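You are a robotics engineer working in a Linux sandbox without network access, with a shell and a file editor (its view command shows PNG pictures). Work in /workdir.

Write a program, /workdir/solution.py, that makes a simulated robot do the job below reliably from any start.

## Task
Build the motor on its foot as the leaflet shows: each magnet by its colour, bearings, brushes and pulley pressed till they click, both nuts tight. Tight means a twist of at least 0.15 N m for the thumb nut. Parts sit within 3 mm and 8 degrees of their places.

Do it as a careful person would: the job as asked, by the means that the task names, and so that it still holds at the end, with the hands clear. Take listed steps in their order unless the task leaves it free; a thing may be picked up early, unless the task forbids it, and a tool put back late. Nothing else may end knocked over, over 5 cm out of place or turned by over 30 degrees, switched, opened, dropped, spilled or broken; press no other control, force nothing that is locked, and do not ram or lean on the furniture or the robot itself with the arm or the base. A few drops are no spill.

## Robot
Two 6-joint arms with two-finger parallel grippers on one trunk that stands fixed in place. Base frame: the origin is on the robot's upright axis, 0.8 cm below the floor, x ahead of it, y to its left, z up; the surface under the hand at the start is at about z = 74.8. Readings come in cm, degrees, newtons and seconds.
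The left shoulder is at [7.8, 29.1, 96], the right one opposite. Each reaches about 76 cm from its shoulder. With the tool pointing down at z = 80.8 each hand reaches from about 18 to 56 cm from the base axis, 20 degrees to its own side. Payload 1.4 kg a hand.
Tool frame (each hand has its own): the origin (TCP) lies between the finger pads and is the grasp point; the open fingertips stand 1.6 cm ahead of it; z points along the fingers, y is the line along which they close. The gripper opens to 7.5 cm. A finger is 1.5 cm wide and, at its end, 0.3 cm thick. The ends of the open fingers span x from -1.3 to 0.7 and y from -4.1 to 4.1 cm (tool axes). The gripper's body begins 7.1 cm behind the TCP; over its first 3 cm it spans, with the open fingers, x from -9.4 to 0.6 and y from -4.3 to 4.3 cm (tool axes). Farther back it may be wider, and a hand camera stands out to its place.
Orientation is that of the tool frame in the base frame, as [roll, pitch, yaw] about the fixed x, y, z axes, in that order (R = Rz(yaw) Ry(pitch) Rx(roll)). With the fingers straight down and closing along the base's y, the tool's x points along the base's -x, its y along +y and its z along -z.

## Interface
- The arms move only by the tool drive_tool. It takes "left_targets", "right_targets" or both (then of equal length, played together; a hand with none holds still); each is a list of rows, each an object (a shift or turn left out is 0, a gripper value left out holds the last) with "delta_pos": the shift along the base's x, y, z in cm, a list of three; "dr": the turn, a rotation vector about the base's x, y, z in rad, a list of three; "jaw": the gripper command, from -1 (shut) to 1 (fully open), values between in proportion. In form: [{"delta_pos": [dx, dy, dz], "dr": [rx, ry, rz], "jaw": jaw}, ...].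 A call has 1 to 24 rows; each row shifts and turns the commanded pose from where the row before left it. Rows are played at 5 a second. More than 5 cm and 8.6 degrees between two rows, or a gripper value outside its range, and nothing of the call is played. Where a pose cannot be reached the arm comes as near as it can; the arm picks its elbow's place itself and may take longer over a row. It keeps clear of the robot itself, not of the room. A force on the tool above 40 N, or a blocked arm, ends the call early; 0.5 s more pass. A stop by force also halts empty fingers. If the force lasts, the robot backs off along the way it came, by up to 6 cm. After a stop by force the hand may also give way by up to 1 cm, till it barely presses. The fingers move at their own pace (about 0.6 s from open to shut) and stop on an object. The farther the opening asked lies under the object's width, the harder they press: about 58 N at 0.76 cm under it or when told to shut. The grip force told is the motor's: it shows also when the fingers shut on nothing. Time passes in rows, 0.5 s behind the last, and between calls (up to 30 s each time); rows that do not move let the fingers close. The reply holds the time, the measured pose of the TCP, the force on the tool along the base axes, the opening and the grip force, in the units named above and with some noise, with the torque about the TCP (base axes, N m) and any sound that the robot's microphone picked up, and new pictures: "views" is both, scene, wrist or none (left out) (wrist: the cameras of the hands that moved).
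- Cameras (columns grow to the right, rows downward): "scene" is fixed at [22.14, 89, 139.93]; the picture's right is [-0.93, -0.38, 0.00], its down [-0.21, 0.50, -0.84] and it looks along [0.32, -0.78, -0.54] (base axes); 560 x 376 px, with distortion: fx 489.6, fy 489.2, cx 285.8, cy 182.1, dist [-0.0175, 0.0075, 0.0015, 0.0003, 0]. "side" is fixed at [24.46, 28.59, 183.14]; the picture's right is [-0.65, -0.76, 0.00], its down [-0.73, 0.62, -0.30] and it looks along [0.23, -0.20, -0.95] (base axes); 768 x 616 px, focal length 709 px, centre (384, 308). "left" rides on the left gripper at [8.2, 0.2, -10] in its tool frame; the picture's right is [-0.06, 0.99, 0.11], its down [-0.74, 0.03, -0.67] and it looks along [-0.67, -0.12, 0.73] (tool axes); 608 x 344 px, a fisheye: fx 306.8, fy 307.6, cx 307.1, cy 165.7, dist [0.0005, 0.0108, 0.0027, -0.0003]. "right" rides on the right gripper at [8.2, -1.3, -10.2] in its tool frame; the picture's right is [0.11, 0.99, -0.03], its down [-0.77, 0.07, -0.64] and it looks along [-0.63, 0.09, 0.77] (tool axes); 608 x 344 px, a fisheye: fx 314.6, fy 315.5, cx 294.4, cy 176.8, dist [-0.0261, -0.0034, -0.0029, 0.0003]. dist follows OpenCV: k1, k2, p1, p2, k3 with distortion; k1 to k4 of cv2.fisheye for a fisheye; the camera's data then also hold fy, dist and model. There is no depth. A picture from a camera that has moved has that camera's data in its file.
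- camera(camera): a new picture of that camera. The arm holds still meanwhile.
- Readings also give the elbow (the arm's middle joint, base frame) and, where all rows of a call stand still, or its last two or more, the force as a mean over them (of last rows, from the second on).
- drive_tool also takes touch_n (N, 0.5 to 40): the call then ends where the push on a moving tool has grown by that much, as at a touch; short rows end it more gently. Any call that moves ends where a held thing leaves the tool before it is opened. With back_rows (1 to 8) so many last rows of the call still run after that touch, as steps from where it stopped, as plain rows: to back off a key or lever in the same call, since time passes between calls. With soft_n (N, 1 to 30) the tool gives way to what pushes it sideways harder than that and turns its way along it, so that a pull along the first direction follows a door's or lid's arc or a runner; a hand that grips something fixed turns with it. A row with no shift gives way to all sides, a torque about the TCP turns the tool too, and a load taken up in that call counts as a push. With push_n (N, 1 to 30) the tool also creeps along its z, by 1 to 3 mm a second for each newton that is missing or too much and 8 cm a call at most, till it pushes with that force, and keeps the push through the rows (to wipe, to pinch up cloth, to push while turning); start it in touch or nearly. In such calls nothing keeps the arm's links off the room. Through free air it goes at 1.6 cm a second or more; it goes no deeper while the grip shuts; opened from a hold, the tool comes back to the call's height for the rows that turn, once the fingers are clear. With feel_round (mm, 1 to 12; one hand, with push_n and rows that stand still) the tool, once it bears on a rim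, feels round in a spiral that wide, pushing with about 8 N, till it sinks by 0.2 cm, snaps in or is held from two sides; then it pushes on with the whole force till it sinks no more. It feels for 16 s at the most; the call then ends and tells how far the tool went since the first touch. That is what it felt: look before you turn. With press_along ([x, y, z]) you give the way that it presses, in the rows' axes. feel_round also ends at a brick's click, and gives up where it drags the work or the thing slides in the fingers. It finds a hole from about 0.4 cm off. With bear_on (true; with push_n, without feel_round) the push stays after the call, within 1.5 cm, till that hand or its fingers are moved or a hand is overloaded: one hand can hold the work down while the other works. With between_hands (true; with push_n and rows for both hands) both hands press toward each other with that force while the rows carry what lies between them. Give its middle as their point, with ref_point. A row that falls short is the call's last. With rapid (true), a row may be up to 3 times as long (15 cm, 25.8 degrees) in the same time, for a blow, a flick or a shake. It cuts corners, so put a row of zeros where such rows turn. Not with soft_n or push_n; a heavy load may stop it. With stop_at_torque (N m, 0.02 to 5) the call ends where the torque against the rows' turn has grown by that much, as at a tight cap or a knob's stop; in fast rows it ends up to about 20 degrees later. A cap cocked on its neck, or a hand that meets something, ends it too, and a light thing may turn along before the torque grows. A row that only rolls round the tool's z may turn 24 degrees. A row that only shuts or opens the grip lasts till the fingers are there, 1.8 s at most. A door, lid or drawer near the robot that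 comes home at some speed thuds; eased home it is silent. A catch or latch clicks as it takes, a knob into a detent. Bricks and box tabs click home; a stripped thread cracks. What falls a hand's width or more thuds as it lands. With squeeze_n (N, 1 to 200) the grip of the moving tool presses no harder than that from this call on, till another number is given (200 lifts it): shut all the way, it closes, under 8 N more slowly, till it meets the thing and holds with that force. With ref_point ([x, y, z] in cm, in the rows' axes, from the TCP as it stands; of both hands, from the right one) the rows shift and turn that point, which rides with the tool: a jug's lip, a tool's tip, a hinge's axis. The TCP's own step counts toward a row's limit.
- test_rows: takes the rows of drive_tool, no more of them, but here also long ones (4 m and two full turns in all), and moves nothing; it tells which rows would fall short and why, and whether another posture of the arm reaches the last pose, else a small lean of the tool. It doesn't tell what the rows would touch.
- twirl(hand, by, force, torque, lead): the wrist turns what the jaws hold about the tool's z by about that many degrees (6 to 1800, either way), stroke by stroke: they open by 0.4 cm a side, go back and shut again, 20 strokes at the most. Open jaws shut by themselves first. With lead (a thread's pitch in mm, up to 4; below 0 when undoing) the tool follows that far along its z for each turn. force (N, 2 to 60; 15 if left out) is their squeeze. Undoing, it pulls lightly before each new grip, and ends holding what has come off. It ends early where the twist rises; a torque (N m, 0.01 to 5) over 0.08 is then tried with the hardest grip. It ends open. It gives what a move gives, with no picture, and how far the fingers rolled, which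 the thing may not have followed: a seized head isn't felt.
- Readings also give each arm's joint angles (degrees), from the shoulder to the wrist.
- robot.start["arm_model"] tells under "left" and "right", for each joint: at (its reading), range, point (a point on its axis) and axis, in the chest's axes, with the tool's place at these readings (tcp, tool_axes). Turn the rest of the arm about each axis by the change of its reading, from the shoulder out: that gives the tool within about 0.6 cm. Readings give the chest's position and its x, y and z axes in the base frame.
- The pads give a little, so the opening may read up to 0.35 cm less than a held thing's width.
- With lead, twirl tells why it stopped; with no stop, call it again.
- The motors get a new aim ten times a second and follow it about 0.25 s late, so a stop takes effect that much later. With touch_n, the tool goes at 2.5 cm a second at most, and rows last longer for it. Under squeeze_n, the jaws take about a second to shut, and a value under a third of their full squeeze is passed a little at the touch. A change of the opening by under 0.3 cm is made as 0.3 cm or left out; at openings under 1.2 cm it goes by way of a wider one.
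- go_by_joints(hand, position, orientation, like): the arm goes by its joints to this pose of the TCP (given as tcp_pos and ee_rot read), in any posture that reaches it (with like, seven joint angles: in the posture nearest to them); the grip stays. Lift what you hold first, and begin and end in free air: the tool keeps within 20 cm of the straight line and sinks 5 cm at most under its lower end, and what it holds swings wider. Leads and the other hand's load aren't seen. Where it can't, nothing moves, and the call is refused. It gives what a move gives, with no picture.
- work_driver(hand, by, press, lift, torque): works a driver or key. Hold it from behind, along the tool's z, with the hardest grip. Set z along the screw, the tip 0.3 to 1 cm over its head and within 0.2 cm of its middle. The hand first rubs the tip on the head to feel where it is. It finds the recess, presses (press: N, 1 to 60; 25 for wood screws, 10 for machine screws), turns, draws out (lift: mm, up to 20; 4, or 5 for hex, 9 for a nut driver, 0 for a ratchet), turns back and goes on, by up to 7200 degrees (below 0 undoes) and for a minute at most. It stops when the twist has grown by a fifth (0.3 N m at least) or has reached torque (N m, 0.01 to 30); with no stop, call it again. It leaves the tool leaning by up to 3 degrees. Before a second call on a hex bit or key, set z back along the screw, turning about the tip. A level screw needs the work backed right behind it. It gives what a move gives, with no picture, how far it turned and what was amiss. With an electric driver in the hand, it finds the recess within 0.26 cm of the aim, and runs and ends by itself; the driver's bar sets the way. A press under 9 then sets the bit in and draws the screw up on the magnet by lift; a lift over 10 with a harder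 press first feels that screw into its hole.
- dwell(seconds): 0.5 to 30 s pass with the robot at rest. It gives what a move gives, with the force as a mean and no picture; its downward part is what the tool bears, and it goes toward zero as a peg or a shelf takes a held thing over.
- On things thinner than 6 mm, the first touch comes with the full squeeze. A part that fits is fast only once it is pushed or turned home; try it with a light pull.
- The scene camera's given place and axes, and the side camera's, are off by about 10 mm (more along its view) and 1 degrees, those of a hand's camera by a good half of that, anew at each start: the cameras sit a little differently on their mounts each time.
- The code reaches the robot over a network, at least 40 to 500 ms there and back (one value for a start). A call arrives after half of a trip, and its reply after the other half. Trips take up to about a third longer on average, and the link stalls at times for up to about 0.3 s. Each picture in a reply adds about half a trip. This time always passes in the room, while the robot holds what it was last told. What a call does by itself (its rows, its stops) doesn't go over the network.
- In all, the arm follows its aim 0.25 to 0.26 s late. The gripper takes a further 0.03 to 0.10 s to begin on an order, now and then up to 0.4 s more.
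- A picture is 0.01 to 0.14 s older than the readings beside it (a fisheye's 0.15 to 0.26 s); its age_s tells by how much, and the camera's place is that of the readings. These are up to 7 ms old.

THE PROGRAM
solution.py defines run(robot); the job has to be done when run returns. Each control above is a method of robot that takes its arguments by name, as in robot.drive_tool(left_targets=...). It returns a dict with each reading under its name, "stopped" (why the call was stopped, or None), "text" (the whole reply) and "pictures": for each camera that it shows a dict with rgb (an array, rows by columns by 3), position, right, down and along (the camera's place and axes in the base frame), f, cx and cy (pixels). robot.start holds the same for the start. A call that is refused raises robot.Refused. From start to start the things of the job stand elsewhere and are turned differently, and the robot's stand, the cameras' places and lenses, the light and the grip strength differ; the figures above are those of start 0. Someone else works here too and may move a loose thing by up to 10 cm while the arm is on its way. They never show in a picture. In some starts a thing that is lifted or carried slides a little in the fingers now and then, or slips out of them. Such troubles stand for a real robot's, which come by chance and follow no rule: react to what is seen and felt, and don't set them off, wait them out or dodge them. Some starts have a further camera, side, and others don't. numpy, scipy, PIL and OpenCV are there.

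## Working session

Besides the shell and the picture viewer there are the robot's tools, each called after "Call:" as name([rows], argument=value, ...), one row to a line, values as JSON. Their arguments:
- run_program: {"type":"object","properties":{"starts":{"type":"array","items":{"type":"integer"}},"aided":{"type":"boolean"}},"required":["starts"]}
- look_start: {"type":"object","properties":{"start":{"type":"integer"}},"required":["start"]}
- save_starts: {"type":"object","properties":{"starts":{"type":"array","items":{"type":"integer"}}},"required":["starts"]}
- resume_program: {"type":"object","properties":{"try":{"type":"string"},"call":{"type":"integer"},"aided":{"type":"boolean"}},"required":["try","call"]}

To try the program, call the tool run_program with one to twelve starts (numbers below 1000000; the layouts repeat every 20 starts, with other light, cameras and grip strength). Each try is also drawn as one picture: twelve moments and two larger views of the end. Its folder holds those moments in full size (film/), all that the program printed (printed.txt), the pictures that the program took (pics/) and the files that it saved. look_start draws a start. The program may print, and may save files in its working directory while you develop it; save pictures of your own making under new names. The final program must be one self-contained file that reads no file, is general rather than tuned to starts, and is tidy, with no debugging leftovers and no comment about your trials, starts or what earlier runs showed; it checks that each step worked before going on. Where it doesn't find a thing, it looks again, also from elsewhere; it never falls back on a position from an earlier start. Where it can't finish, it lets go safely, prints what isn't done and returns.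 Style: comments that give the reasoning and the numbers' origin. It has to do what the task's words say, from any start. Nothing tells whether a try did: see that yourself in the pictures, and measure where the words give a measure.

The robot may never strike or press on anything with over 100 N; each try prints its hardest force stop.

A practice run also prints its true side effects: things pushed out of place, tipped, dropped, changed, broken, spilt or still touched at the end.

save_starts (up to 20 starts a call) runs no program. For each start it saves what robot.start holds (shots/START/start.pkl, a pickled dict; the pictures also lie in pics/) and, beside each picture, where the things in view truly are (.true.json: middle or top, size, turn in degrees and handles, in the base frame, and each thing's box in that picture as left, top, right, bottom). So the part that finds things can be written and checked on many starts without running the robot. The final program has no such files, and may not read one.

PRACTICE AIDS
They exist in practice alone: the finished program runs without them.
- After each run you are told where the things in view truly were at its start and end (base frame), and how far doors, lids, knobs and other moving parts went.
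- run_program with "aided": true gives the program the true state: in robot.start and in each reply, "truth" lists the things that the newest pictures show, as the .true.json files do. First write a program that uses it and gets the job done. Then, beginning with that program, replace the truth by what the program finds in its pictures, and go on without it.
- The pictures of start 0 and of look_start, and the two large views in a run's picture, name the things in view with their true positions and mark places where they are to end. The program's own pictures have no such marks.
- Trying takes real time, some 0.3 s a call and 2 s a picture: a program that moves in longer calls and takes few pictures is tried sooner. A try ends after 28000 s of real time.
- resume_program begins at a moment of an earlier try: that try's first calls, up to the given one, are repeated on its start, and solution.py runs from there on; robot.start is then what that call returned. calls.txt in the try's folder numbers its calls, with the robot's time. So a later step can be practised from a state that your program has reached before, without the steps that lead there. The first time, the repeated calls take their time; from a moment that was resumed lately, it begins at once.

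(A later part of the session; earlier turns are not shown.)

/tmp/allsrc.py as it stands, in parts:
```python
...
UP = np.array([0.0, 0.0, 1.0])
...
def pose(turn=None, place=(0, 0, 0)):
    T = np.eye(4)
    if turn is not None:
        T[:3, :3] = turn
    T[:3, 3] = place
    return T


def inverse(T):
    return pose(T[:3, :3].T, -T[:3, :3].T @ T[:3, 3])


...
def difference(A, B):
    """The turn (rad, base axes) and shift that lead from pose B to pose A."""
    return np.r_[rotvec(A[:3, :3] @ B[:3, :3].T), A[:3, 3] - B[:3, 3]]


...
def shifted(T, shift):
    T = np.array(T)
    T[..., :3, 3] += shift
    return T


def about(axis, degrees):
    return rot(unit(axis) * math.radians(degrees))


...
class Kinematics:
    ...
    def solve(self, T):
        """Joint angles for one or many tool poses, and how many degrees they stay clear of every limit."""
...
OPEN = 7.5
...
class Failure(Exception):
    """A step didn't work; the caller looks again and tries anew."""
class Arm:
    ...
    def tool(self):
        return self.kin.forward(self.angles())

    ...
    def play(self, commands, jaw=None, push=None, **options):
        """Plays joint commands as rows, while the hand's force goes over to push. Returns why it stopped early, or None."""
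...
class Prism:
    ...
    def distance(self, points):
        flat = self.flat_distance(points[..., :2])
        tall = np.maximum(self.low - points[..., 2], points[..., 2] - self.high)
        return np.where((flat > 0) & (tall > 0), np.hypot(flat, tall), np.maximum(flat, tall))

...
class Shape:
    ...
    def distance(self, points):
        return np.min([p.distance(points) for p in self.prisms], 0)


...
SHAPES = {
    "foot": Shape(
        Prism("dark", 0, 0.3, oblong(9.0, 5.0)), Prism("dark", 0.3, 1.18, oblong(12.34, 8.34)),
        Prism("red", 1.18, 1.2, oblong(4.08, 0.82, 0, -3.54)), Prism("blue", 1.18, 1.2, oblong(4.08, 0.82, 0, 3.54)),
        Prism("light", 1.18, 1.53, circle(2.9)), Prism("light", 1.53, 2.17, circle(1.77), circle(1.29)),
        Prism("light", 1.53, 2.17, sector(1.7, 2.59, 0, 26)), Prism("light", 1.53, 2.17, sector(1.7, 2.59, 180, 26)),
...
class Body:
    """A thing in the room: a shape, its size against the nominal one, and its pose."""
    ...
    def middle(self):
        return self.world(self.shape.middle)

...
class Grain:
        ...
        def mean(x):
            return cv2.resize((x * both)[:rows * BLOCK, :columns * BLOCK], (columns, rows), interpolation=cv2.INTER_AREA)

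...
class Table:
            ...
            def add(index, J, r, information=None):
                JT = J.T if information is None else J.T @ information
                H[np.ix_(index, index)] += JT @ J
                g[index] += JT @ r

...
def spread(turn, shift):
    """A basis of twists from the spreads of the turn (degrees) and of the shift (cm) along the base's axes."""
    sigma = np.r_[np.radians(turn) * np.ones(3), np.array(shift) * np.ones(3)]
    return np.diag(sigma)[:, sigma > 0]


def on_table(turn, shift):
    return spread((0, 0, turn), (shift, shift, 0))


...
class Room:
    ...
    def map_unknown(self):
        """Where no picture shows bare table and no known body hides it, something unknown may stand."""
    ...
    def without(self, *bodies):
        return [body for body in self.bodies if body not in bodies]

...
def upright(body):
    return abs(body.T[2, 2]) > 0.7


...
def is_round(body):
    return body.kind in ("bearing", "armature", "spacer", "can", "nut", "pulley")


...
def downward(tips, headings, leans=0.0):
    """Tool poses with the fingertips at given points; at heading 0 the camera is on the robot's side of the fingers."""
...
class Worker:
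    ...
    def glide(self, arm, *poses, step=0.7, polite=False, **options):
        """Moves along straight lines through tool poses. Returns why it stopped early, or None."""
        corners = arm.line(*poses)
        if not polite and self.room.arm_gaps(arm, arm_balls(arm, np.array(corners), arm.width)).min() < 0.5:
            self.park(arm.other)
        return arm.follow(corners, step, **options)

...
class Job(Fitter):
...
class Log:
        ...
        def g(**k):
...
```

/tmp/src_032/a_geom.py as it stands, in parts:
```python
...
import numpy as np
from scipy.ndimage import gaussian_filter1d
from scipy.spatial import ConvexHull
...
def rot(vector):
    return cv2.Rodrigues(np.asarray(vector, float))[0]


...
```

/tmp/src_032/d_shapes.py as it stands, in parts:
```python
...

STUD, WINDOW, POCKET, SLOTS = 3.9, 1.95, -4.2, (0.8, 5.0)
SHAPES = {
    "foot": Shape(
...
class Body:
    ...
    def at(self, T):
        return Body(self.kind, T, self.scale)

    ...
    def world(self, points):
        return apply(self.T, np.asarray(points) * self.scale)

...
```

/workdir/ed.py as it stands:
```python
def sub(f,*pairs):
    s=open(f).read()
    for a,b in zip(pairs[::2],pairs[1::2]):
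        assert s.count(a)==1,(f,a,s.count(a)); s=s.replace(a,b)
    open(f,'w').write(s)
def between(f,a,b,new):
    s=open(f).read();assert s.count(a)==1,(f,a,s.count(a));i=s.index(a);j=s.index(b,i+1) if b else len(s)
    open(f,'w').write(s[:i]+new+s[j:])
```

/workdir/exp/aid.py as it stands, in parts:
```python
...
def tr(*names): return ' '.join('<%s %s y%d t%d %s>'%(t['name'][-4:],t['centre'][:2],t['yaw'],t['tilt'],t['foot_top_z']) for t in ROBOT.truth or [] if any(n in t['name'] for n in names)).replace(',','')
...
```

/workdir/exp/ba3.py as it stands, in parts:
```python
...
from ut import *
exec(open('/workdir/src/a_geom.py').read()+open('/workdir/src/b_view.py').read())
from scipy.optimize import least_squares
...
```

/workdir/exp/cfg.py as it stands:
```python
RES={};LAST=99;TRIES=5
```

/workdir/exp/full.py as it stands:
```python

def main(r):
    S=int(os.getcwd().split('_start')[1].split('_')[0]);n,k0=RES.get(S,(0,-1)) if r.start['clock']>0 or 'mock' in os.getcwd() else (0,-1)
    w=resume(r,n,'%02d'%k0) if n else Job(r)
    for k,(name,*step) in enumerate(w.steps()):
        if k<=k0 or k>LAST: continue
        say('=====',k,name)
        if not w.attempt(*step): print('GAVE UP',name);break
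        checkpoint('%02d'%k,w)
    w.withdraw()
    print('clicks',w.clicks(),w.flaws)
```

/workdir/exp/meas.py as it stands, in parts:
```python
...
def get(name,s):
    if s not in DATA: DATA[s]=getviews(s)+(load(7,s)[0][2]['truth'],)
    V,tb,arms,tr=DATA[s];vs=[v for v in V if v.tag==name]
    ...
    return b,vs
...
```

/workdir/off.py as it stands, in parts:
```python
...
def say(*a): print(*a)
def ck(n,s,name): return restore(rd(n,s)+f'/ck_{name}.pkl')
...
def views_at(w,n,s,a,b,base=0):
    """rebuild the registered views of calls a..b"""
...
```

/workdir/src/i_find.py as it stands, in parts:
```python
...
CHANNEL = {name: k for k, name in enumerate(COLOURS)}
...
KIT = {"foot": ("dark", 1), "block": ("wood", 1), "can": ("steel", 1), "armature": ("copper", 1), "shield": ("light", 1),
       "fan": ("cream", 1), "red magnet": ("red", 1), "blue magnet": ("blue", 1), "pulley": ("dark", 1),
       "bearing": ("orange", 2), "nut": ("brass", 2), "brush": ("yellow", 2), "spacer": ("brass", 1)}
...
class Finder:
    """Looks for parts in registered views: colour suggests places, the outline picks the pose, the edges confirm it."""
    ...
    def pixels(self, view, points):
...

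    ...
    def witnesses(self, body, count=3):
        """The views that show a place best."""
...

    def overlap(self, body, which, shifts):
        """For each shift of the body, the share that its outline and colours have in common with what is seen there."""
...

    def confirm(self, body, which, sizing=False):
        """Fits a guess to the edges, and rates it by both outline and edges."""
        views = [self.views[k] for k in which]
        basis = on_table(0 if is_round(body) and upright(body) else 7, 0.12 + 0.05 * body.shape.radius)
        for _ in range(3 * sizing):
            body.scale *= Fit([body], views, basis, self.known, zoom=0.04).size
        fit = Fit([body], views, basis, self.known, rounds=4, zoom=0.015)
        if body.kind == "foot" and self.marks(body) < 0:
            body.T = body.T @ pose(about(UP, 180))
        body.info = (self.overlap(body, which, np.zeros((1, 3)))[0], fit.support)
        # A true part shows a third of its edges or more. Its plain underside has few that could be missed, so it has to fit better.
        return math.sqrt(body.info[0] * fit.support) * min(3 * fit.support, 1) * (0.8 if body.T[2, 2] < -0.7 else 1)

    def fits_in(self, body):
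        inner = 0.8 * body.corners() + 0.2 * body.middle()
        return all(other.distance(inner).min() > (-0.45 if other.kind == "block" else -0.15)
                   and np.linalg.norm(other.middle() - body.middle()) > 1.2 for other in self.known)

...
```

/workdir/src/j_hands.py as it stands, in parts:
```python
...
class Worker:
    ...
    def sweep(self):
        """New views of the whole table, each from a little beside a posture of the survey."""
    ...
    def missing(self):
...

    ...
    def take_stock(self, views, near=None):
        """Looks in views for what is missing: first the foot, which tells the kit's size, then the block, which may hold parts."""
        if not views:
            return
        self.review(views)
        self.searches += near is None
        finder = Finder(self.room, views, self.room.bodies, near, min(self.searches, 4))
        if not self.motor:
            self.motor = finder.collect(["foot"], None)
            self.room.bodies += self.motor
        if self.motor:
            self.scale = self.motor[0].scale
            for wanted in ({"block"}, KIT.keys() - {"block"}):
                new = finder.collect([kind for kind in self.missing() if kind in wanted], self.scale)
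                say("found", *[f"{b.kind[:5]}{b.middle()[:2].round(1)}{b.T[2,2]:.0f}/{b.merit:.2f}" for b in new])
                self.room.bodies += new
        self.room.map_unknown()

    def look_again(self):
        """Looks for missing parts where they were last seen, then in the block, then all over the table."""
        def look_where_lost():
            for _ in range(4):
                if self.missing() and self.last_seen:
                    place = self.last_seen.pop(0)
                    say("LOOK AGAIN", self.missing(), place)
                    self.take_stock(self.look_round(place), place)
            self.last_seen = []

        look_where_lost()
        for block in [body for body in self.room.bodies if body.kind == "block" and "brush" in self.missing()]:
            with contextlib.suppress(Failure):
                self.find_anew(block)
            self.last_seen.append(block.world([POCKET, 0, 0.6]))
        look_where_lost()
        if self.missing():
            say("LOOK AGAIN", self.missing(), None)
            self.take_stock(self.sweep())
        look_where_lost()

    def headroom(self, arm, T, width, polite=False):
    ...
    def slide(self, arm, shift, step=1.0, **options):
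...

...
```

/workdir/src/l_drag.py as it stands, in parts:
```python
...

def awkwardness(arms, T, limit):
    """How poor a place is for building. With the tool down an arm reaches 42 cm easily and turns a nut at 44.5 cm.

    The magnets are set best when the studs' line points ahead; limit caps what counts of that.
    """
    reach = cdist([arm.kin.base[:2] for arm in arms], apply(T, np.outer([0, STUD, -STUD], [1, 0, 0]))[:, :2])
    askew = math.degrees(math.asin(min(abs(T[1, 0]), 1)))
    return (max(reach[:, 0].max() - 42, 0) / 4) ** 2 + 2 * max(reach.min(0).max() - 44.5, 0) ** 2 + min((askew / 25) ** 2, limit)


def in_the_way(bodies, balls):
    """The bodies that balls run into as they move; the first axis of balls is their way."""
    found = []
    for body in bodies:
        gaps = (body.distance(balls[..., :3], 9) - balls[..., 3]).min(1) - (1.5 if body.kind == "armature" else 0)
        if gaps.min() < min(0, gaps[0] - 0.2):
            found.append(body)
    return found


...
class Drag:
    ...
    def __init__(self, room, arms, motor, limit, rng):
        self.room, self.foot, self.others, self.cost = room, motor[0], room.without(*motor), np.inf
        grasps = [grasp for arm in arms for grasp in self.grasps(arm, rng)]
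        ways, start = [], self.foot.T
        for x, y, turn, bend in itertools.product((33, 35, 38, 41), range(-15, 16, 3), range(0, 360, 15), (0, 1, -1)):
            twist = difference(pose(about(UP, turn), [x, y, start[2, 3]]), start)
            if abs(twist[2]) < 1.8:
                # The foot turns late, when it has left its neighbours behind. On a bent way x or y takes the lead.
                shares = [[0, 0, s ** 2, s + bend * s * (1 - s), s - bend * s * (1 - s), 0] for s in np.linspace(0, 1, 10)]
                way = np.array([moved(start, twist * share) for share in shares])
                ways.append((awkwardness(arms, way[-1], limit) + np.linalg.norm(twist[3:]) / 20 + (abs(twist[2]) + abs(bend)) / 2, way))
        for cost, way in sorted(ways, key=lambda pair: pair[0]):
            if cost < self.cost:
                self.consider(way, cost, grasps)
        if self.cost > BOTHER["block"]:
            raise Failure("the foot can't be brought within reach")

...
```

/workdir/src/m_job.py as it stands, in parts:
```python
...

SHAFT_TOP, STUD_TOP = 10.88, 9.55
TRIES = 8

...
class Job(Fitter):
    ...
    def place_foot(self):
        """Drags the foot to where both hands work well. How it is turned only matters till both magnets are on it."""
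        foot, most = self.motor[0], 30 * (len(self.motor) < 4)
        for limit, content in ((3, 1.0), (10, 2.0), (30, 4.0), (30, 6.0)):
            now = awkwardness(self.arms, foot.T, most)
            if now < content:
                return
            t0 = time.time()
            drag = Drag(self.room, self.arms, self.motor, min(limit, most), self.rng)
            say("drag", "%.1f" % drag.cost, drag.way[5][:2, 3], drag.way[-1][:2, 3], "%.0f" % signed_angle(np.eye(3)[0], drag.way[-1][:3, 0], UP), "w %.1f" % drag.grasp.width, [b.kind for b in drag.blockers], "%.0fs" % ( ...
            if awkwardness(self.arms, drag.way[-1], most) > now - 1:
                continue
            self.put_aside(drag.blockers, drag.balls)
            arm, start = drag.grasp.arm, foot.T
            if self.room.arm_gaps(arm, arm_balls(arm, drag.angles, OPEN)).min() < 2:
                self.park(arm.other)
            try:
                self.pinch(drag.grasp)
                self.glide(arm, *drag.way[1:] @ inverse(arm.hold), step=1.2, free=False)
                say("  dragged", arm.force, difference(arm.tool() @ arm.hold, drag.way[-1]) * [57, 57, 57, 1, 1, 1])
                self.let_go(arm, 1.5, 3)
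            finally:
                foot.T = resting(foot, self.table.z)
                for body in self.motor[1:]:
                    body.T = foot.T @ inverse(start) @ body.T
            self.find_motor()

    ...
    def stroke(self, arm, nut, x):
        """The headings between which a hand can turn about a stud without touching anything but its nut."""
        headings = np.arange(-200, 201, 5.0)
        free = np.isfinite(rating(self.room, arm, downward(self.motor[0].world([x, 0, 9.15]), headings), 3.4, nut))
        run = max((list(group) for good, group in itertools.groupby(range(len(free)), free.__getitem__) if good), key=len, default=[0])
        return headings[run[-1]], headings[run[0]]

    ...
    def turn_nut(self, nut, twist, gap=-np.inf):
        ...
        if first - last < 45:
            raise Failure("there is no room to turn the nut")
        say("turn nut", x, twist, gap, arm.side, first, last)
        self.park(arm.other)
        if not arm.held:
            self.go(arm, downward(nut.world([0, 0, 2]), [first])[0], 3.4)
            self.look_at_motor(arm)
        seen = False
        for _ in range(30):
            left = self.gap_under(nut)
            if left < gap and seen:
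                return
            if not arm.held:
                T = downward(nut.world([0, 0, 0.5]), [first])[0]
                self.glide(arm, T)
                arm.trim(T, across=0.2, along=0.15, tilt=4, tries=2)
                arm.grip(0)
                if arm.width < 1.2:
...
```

```bash
cd /workdir && export OMP_NUM_THREADS=1 && python3 - <<'E'
from ed import *
between('src/l_drag.py','def awkwardness','def in_the_way','''def awkwardness(arms, foot, limit):
    """How poor the foot's place is for building. With the tool down an arm reaches 42 cm easily, but high over a stud its wrist
    is soon at its limit. The magnets are set best when the studs' line points ahead; limit caps what counts of that.
    """
    reach = max(np.linalg.norm((foot.T[:3, 3] - arm.kin.base)[:2]) for arm in arms)
    tips = foot.world([[x, 0, NUT_GRIP] for x in (STUD, -STUD)]) + 2 * UP
    margins = [arm.kin.solve(downward(tips, np.degrees(np.arctan2(*(tips - arm.kin.base).T[1::-1]))))[1] for arm in arms]
    askew = math.degrees(math.asin(min(abs(foot.T[1, 0]), 1)))
    return (max(reach - 42, 0) / 4) ** 2 + (max(9 - np.max(margins, 0).min(), 0) / 3) ** 2 + min((askew / 25) ** 2, limit)


''')
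sub('src/l_drag.py','awkwardness(arms, way[-1], limit) + np.linalg.norm(twist[3:]) / 20 + (abs(twist[2]) + abs(bend)) / 2, way))',
 'awkwardness(arms, self.foot.at(way[-1]), limit) + effort, way))',
 '                ways.append((awk','                effort = np.linalg.norm(twist[3:]) / 20 + (abs(twist[2]) + abs(bend)) / 2\n                ways.append((awk')
sub('src/d_shapes.py','STUD, WINDOW, POCKET, SLOTS = 3.9, 1.95, -4.2, (0.8, 5.0)\n','''# Lengths are in cm, measured on the parts at their nominal size; the whole kit is larger or smaller by one common scale.
# From the middle: the studs on the foot, the brushes' windows in the shield, the round pocket and the two slots in the block.
STUD, WINDOW, POCKET, SLOTS = 3.9, 1.95, -4.2, (0.8, 5.0)
# The shaft's length; over the table, the studs' ends and the fingertips as they hold a nut there.
SHAFT_TOP, STUD_TOP, NUT_GRIP = 10.88, 9.55, 9.15
''')
sub('src/m_job.py','SHAFT_TOP, STUD_TOP = 10.88, 9.55\n','',
 'now = awkwardness(self.arms, foot.T, most)','now = awkwardness(self.arms, foot, most)',
 'awkwardness(self.arms, drag.way[-1], most) > now - 1','awkwardness(self.arms, foot.at(drag.way[-1]), most) > now - 1',
 'downward(self.motor[0].world([x, 0, 9.15]), headings), 3.4, nut))','downward(self.motor[0].world([x, 0, NUT_GRIP]), headings), 3.4, nut, -2))',
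 '''                say("  dragged", arm.force, difference(arm.tool() @ arm.hold, drag.way[-1]) * [57, 57, 57, 1, 1, 1])
''','''                say("  dragged", arm.force, difference(arm.tool() @ arm.hold, drag.way[-1]) * [57, 57, 57, 1, 1, 1])
                # The table's friction holds the soft arm back by a centimetre or two, so it is sent that much farther.
                short = np.clip((drag.way[-1] - arm.tool() @ arm.hold)[:3, 3], -3, 3) * [1, 1, 0]
                with contextlib.suppress(Failure):
                    self.glide(arm, shifted(drag.way[-1], short) @ inverse(arm.hold), free=False)
                say("  dragged", arm.force, difference(arm.tool() @ arm.hold, drag.way[-1]) * [57, 57, 57, 1, 1, 1])
''',
 '''        for _ in range(30):
            left = self''','''        for _ in range(int(4000 / (first - last))):                # the 5 mm of thread take seven turns
            left = self''')
E
grep -h dragged runs/03[3-5]*/say.txt | sed 's/  */ /g;s/.*dragged//' | head -40 | awk -F']' '{print $2}' | tr -d '[' | awk '{printf "%.1f,%.1f ",$4,$5}'; cat > t_.py <<'E'
from off import *
for n,ss in ((35,(42,43,67,70,72,77,78,79,94)),(34,(24,25,26,28,49,51,59,73))):
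  for s in ss:
    w=ck(n,s,'01');f=w.motor[0]
    out=[max(np.subtract(*w.stroke(a,None,x)) for a in w.arms) for x in (STUD,-STUD)]
    print(s,f.T[:2,3],'%.2f'%w.scale,'awk %.1f'%awkwardness(w.arms,f,0),out,[round(float(awkwardness(w.arms,f.at(pose(None,[x,y,f.T[2,3]])),0)),1) for x,y in ((33,0),(35,0),(35,6),(38,6),(35,12))])
E
python3 t_.py | sed 's/np.float64//g' | head -30
```

```text
1.9,-0.1 1.8,0.5 0.6,0.3 1.8,-0.8 1.9,0.8 1.0,3.1 1.9,0.9 1.8,-0.1 3.0,-0.6 2.5,-0.8 2.2,-0.7 1.4,4.7 1.3,4.7 -0.3,4.5 1.2,-0.5 2.2,0.6 2.7,-0.9 1.1,-0.8 5.1,2.0 1.4,0.5 2.8,-0.1 1.6,-1.4 3.7,0.3 1.9,0.8 1.9,1.1 0.7,-0.5 2.5,-0.5 2.6,2.2 1.7,0.8 1.6,0.2 1.6,1.9 1.8,1.2 0.6,3.4 1.2,1.3 1.7,4.1 1.6,-1.3 1.1,0.5 1.3,2.0 1.3,2.1 1.4,2.0 42 [37.52 -0.63] 1.00 awk 11.1 [(230.0), (70.0)] [0.0, 3.3, 1.1, 2.9, 5.1]
43 [34.76 -8.19] 1.00 awk 2.1 [(230.0), (230.0)] [0.0, 0.0, 1.1, 2.4, 5.1]
67 [34.92  5.15] 1.05 awk 0.8 [(230.0), (235.0)] [0.0, 0.0, 1.1, 7.2, 5.1]
70 [35.13  4.74] 1.02 awk 0.7 [(230.0), (230.0)] [0.0, 0.0, 1.1, 2.4, 5.1]
72 [36.24  4.1 ] 0.93 awk 0.8 [(230.0), (230.0)] [0.0, 0.0, 1.1, 2.4, 5.1]
77 [36.57  1.9 ] 0.99 awk 0.3 [(230.0), (230.0)] [0.0, 0.0, 1.1, 2.4, 5.1]
78 [34.99  7.63] 1.06 awk 1.9 [(230.0), (235.0)] [0.0, 0.0, 1.1, 2.4, 5.1]
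79 [36.98 -4.96] 0.99 awk 1.4 [(235.0), (230.0)] [0.0, 0.0, 1.1, 2.4, 5.1]
94 [34.41 14.43] 1.06 awk 7.2 [(235.0), (235.0)] [0.0, 0.0, 1.1, 2.4, 5.1]
24 [32.78  8.08] 1.02 awk 1.3 [(230.0), (230.0)] [0.0, 0.0, 1.1, 2.4, 5.1]
25 [36.34 -0.7 ] 0.94 awk 0.1 [(230.0), (230.0)] [0.0, 0.0, 1.1, 2.4, 5.1]
26 [37.52  1.18] 1.01 awk 0.3 [(230.0), (230.0)] [0.0, 0.0, 1.1, 2.4, 5.1]
28 [36.17 -0.76] 1.01 awk 0.5 [(230.0), (230.0)] [0.0, 0.0, 1.1, 2.4, 5.1]
49 [34.38  6.55] 0.93 awk 1.1 [(230.0), (230.0)] [0.0, 0.0, 1.1, 2.4, 5.1]
51 [35.95 11.88] 1.04 awk 5.6 [(230.0), (230.0)] [0.0, 0.0, 1.1, 2.4, 5.1]
59 [36.96 -5.29] 0.99 awk 1.5 [(235.0), (230.0)] [0.0, 0.0, 1.1, 2.4, 5.1]
73 [36.85  4.11] 0.96 awk 1.0 [(225.0), (230.0)] [0.0, 0.0, 1.1, 2.4, 5.1]
```

```bash
cd /workdir && export OMP_NUM_THREADS=1 && python3 - <<'E'
from ed import *
sub('src/l_drag.py','itertools.product((33, 35, 38, 41), range','itertools.product((33.5, 35.5, 37.5, 40), range',
 '''    return (max(reach - 42, 0) / 4) ** 2 + (max(9 - np.max(margins, 0).min(), 0) / 3) ** 2 + min((askew / 25) ** 2, limit)''',
 '''    excesses = [(reach - 42) / 4, (9 - np.max(margins, 0).min()) / 3, (35.5 - foot.T[0, 3]) / 2.5]
    return (np.maximum(excesses, 0) ** 2).sum() + min((askew / 25) ** 2, limit)''',
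 '''    is soon at its limit. The magnets are set best when the studs' line points ahead; limit caps what counts of that.''',
 '''    is soon at its limit, and near the trunk a hand has no room to turn. The magnets are set best when the studs' line points
    ahead; limit caps what counts of that.''')
sub('src/a_geom.py','from scipy.ndimage import gaussian_filter1d','from scipy.ndimage import gaussian_filter, gaussian_filter1d')
sub('src/i_find.py','''    def fits_in(self, body):''','''    def perched(self, kind, scale):
        """The rating and the likeliest pose of a part that was dropped near the motor, and may hang or lean on it anyhow."""
        points = self.near + np.stack(np.meshgrid(*[np.arange(-10, 10, 0.5)] * 2, np.arange(0.5, 14, 0.5)), -1)
        share = np.mean([maps[CHANNEL[KIT[kind][0]]][self.pixels(view, points)] for view, maps in zip(self.views, self.maps)], 0)
        radius, rng, found = SHAPES[kind].radius, np.random.default_rng(0), [(0.0, None)]
        merit = gaussian_filter(share ** 2 * (np.min([body.distance(points, 0.3) for body in self.known], 0) > 0.2), 0.7 * radius)
        shifts = np.array(list(itertools.product(np.linspace(-1, 1, 5), repeat=3))) * (0.25 * radius + 0.3)
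        for _ in range(3):
            body = Body(kind, np.eye(4), scale)
            body.T = shifted(body.T, points.reshape(-1, 3)[merit.argmax()] - body.middle())
            merit[np.linalg.norm(points - body.middle(), axis=-1) < radius] = 0
            which, best = self.witnesses(body, 4), [(0.0, body)]
            # Turns are first drawn anyhow, and then ever closer round the best ones.
            for turn, count, reach in ((2.0, 100, 1.0), (0.25, 10, 0.6), (0.1, 6, 0.3)):
                for _, guess in best * count:
                    trial = guess.at(pose(rot(rng.normal(0, turn, 3)), guess.middle()) @ shifted(guess.T, -guess.middle()))
                    shares = self.overlap(trial, which, reach * shifts)
                    best.append((shares.max(), trial.at(shifted(trial.T, reach * shifts[shares.argmax()]))))
                best = sorted(best, key=lambda pair: -pair[0])[:5]
            found += [(self.confirm(guess, which, anyhow=True), guess) for share, guess in best if share > 0.2]
        return max((pair for pair in found if not pair[1] or self.fits_in(pair[1])), key=lambda pair: pair[0])

    def fits_in(self, body):''',
'def confirm(self, body, which, sizing=False):','def confirm(self, body, which, sizing=False, anyhow=False):',
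'''        basis = on_table(0 if is_round(body) and upright(body) else 7, 0.12 + 0.05 * body.shape.radius)
''','''        shift = 0.12 + 0.05 * body.shape.radius
        basis = spread(5, shift) if anyhow else on_table(0 if is_round(body) and upright(body) else 7, shift)
''')
E
cat > t_.py <<'E'
from off import *
w=ck(35,72,'06')
V=views_at(w,35,72,554,573)
can=[b for b in w.room.bodies if b.kind=='can'][0]
for vs in (V[:4],V[4:]):
  for k in ('can','shield','nut','pulley','fan'):
    t=time.time()
    F=Finder(w.room,vs,w.room.without(can),w.motor[0].T[:3,3])
    m,b=F.perched(k,w.scale);print(k,'%.2f'%m,b and (b.middle(),b.T[:3,2],np.round(b.info,2)),'%.0fs'%(time.time()-t))
E
python3 t_.py | head -30
```

```text
can 0.45 (array([40.84,  4.54, 80.1 ]), array([-0.81, -0.08, -0.59]), array([0.46, 0.44])) 29s
shield 0.07 (array([42.44,  4.72, 81.23]), array([0.56, 0.69, 0.46]), array([0.45, 0.11])) 22s
nut 0.02 (array([43.98, 11.51, 75.49]), array([ 0.7 , -0.63, -0.34]), array([0.21, 0.06])) 20s
pulley 0.08 (array([42.59,  3.02, 81.48]), array([-0.41, -0.06,  0.91]), array([0.57, 0.11])) 24s
fan 0.02 (array([44.41, 10.7 , 74.82]), array([ 0.12, -0.75, -0.65]), array([0.38, 0.05])) 26s
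can 0.47 (array([40.83,  4.56, 80.14]), array([0.81, 0.08, 0.58]), array([0.5 , 0.45])) 23s
shield 0.07 (array([43.68,  6.68, 77.65]), array([ 0.97,  0.25, -0.06]), array([0.42, 0.11])) 19s
nut 0.03 (array([39.93, -5.49, 87.38]), array([-0.43,  0.87, -0.25]), array([0.24, 0.08])) 18s
pulley 0.15 (array([43.28,  5.33, 80.22]), array([ 0.12, -0.3 ,  0.94]), array([0.58, 0.16])) 23s
fan 0.02 (array([43.65, 11.51, 75.31]), array([-0.35,  0.44,  0.83]), array([0.43, 0.04])) 24s
```

```bash
cd /workdir && export OMP_NUM_THREADS=1 && python3 - <<'E'
from ed import *
sub('src/j_hands.py','''                self.room.bodies += new
        self.room.map_unknown()''','''                self.room.bodies += new
        if self.motor and near is not None and np.linalg.norm(near - self.motor[0].T[:3, 3]) < 9:
            for kind in self.missing()[:2]:
                merit, body = finder.perched(kind, self.scale)
                say("perched", kind, "%.2f" % merit, body and (body.middle(), body.T[:3, 2]), tr(kind))
                self.room.bodies += [body] * int(merit > 0.3)
        self.room.map_unknown()''',
'''        """Looks for missing parts where they were last seen, then in the block, then all over the table."""''',
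'''        """Looks for missing parts where they were last seen, then in the block, all over the table, and on the motor."""''',
'''            self.take_stock(self.sweep())
        look_where_lost()''','''            self.take_stock(self.sweep())
        self.last_seen += [foot.T[:3, 3] for foot in self.motor[:1]]
        look_where_lost()''')
E
cat > exp/drop.py <<'E'

DROPS={60:('bearing','shield'),61:('red magnet','fan'),62:('blue magnet','brush'),63:('armature','pulley'),64:('spacer','nut'),65:('can','brush'),66:('shield','fan'),68:('can','nut'),69:('spacer','bearing2','pulley'),19:('can',)}
_bring=Job.bring;_done=set()
def bring(self,kind,*a,**k):
    out=_bring(self,kind,*a,**k);arm=out[0]
    S=int(os.getcwd().split('_start')[1].split('_')[0]);name=kind+'2'*(kind=='bearing' and len(self.motor)>3)
    if name in DROPS.get(S,()) and name not in _done:
        _done.add(name);g=np.random.default_rng(S+len(_done));d=about(UP,g.uniform(0,360))[:,0]*g.uniform(1,3)
        self.slide(arm,d+UP*.5);say('DROP',kind,d);print('practice drop',kind)
        arm.play([arm.command]*2,jaw=min(arm.width+1.2,OPEN));arm.play([arm.command]*4,jaw=0)
        raise Failure('dropped')
    return out
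Job.bring=bring
E
sh mk.sh exp/aid.py exp/full.py exp/cfg.py exp/drop.py && G='drag|CRASH|Error|FAIL|GAVE|DROP|perched' T=14 timeout 560 sh mkall.sh 19 2 | cut -c1-900 | head -20
```

```text
S19: GAVE UP tightening the nuts|drag 4.6 [45.14 -4.82] [35.5 -3. ] 180 w 3.5 ['brush'] 2s| dragged [0 0 0] [ 0.04 -0.01 -0.07 -0. -0.01 0. ]|DROP can [-0.36 1.89 0. ]|FAILURE the can slipped out ['fit_can', 'bring', 'play', 'play']|FAILURE the nut doesn't come tight ['tighten_nuts', 'tn', 'turn_nut']| #5072
S2: GAVE UP tightening the nuts|drag 5.2 [48.33 -1.15] [35.5 0. ] 165 w 3.5 ['nut', 'red magnet'] 2s| dragged [0 0 0] [-0.03 0. -0.09 -0.01 -0.04 0.04]| dragged [0 0 0] [-0. -0.02 -0.09 0.03 0.01 0.01]|FAILURE the nut doesn't come tight ['tighten_nuts', 'tn', 'turn_nut']| #5053
```

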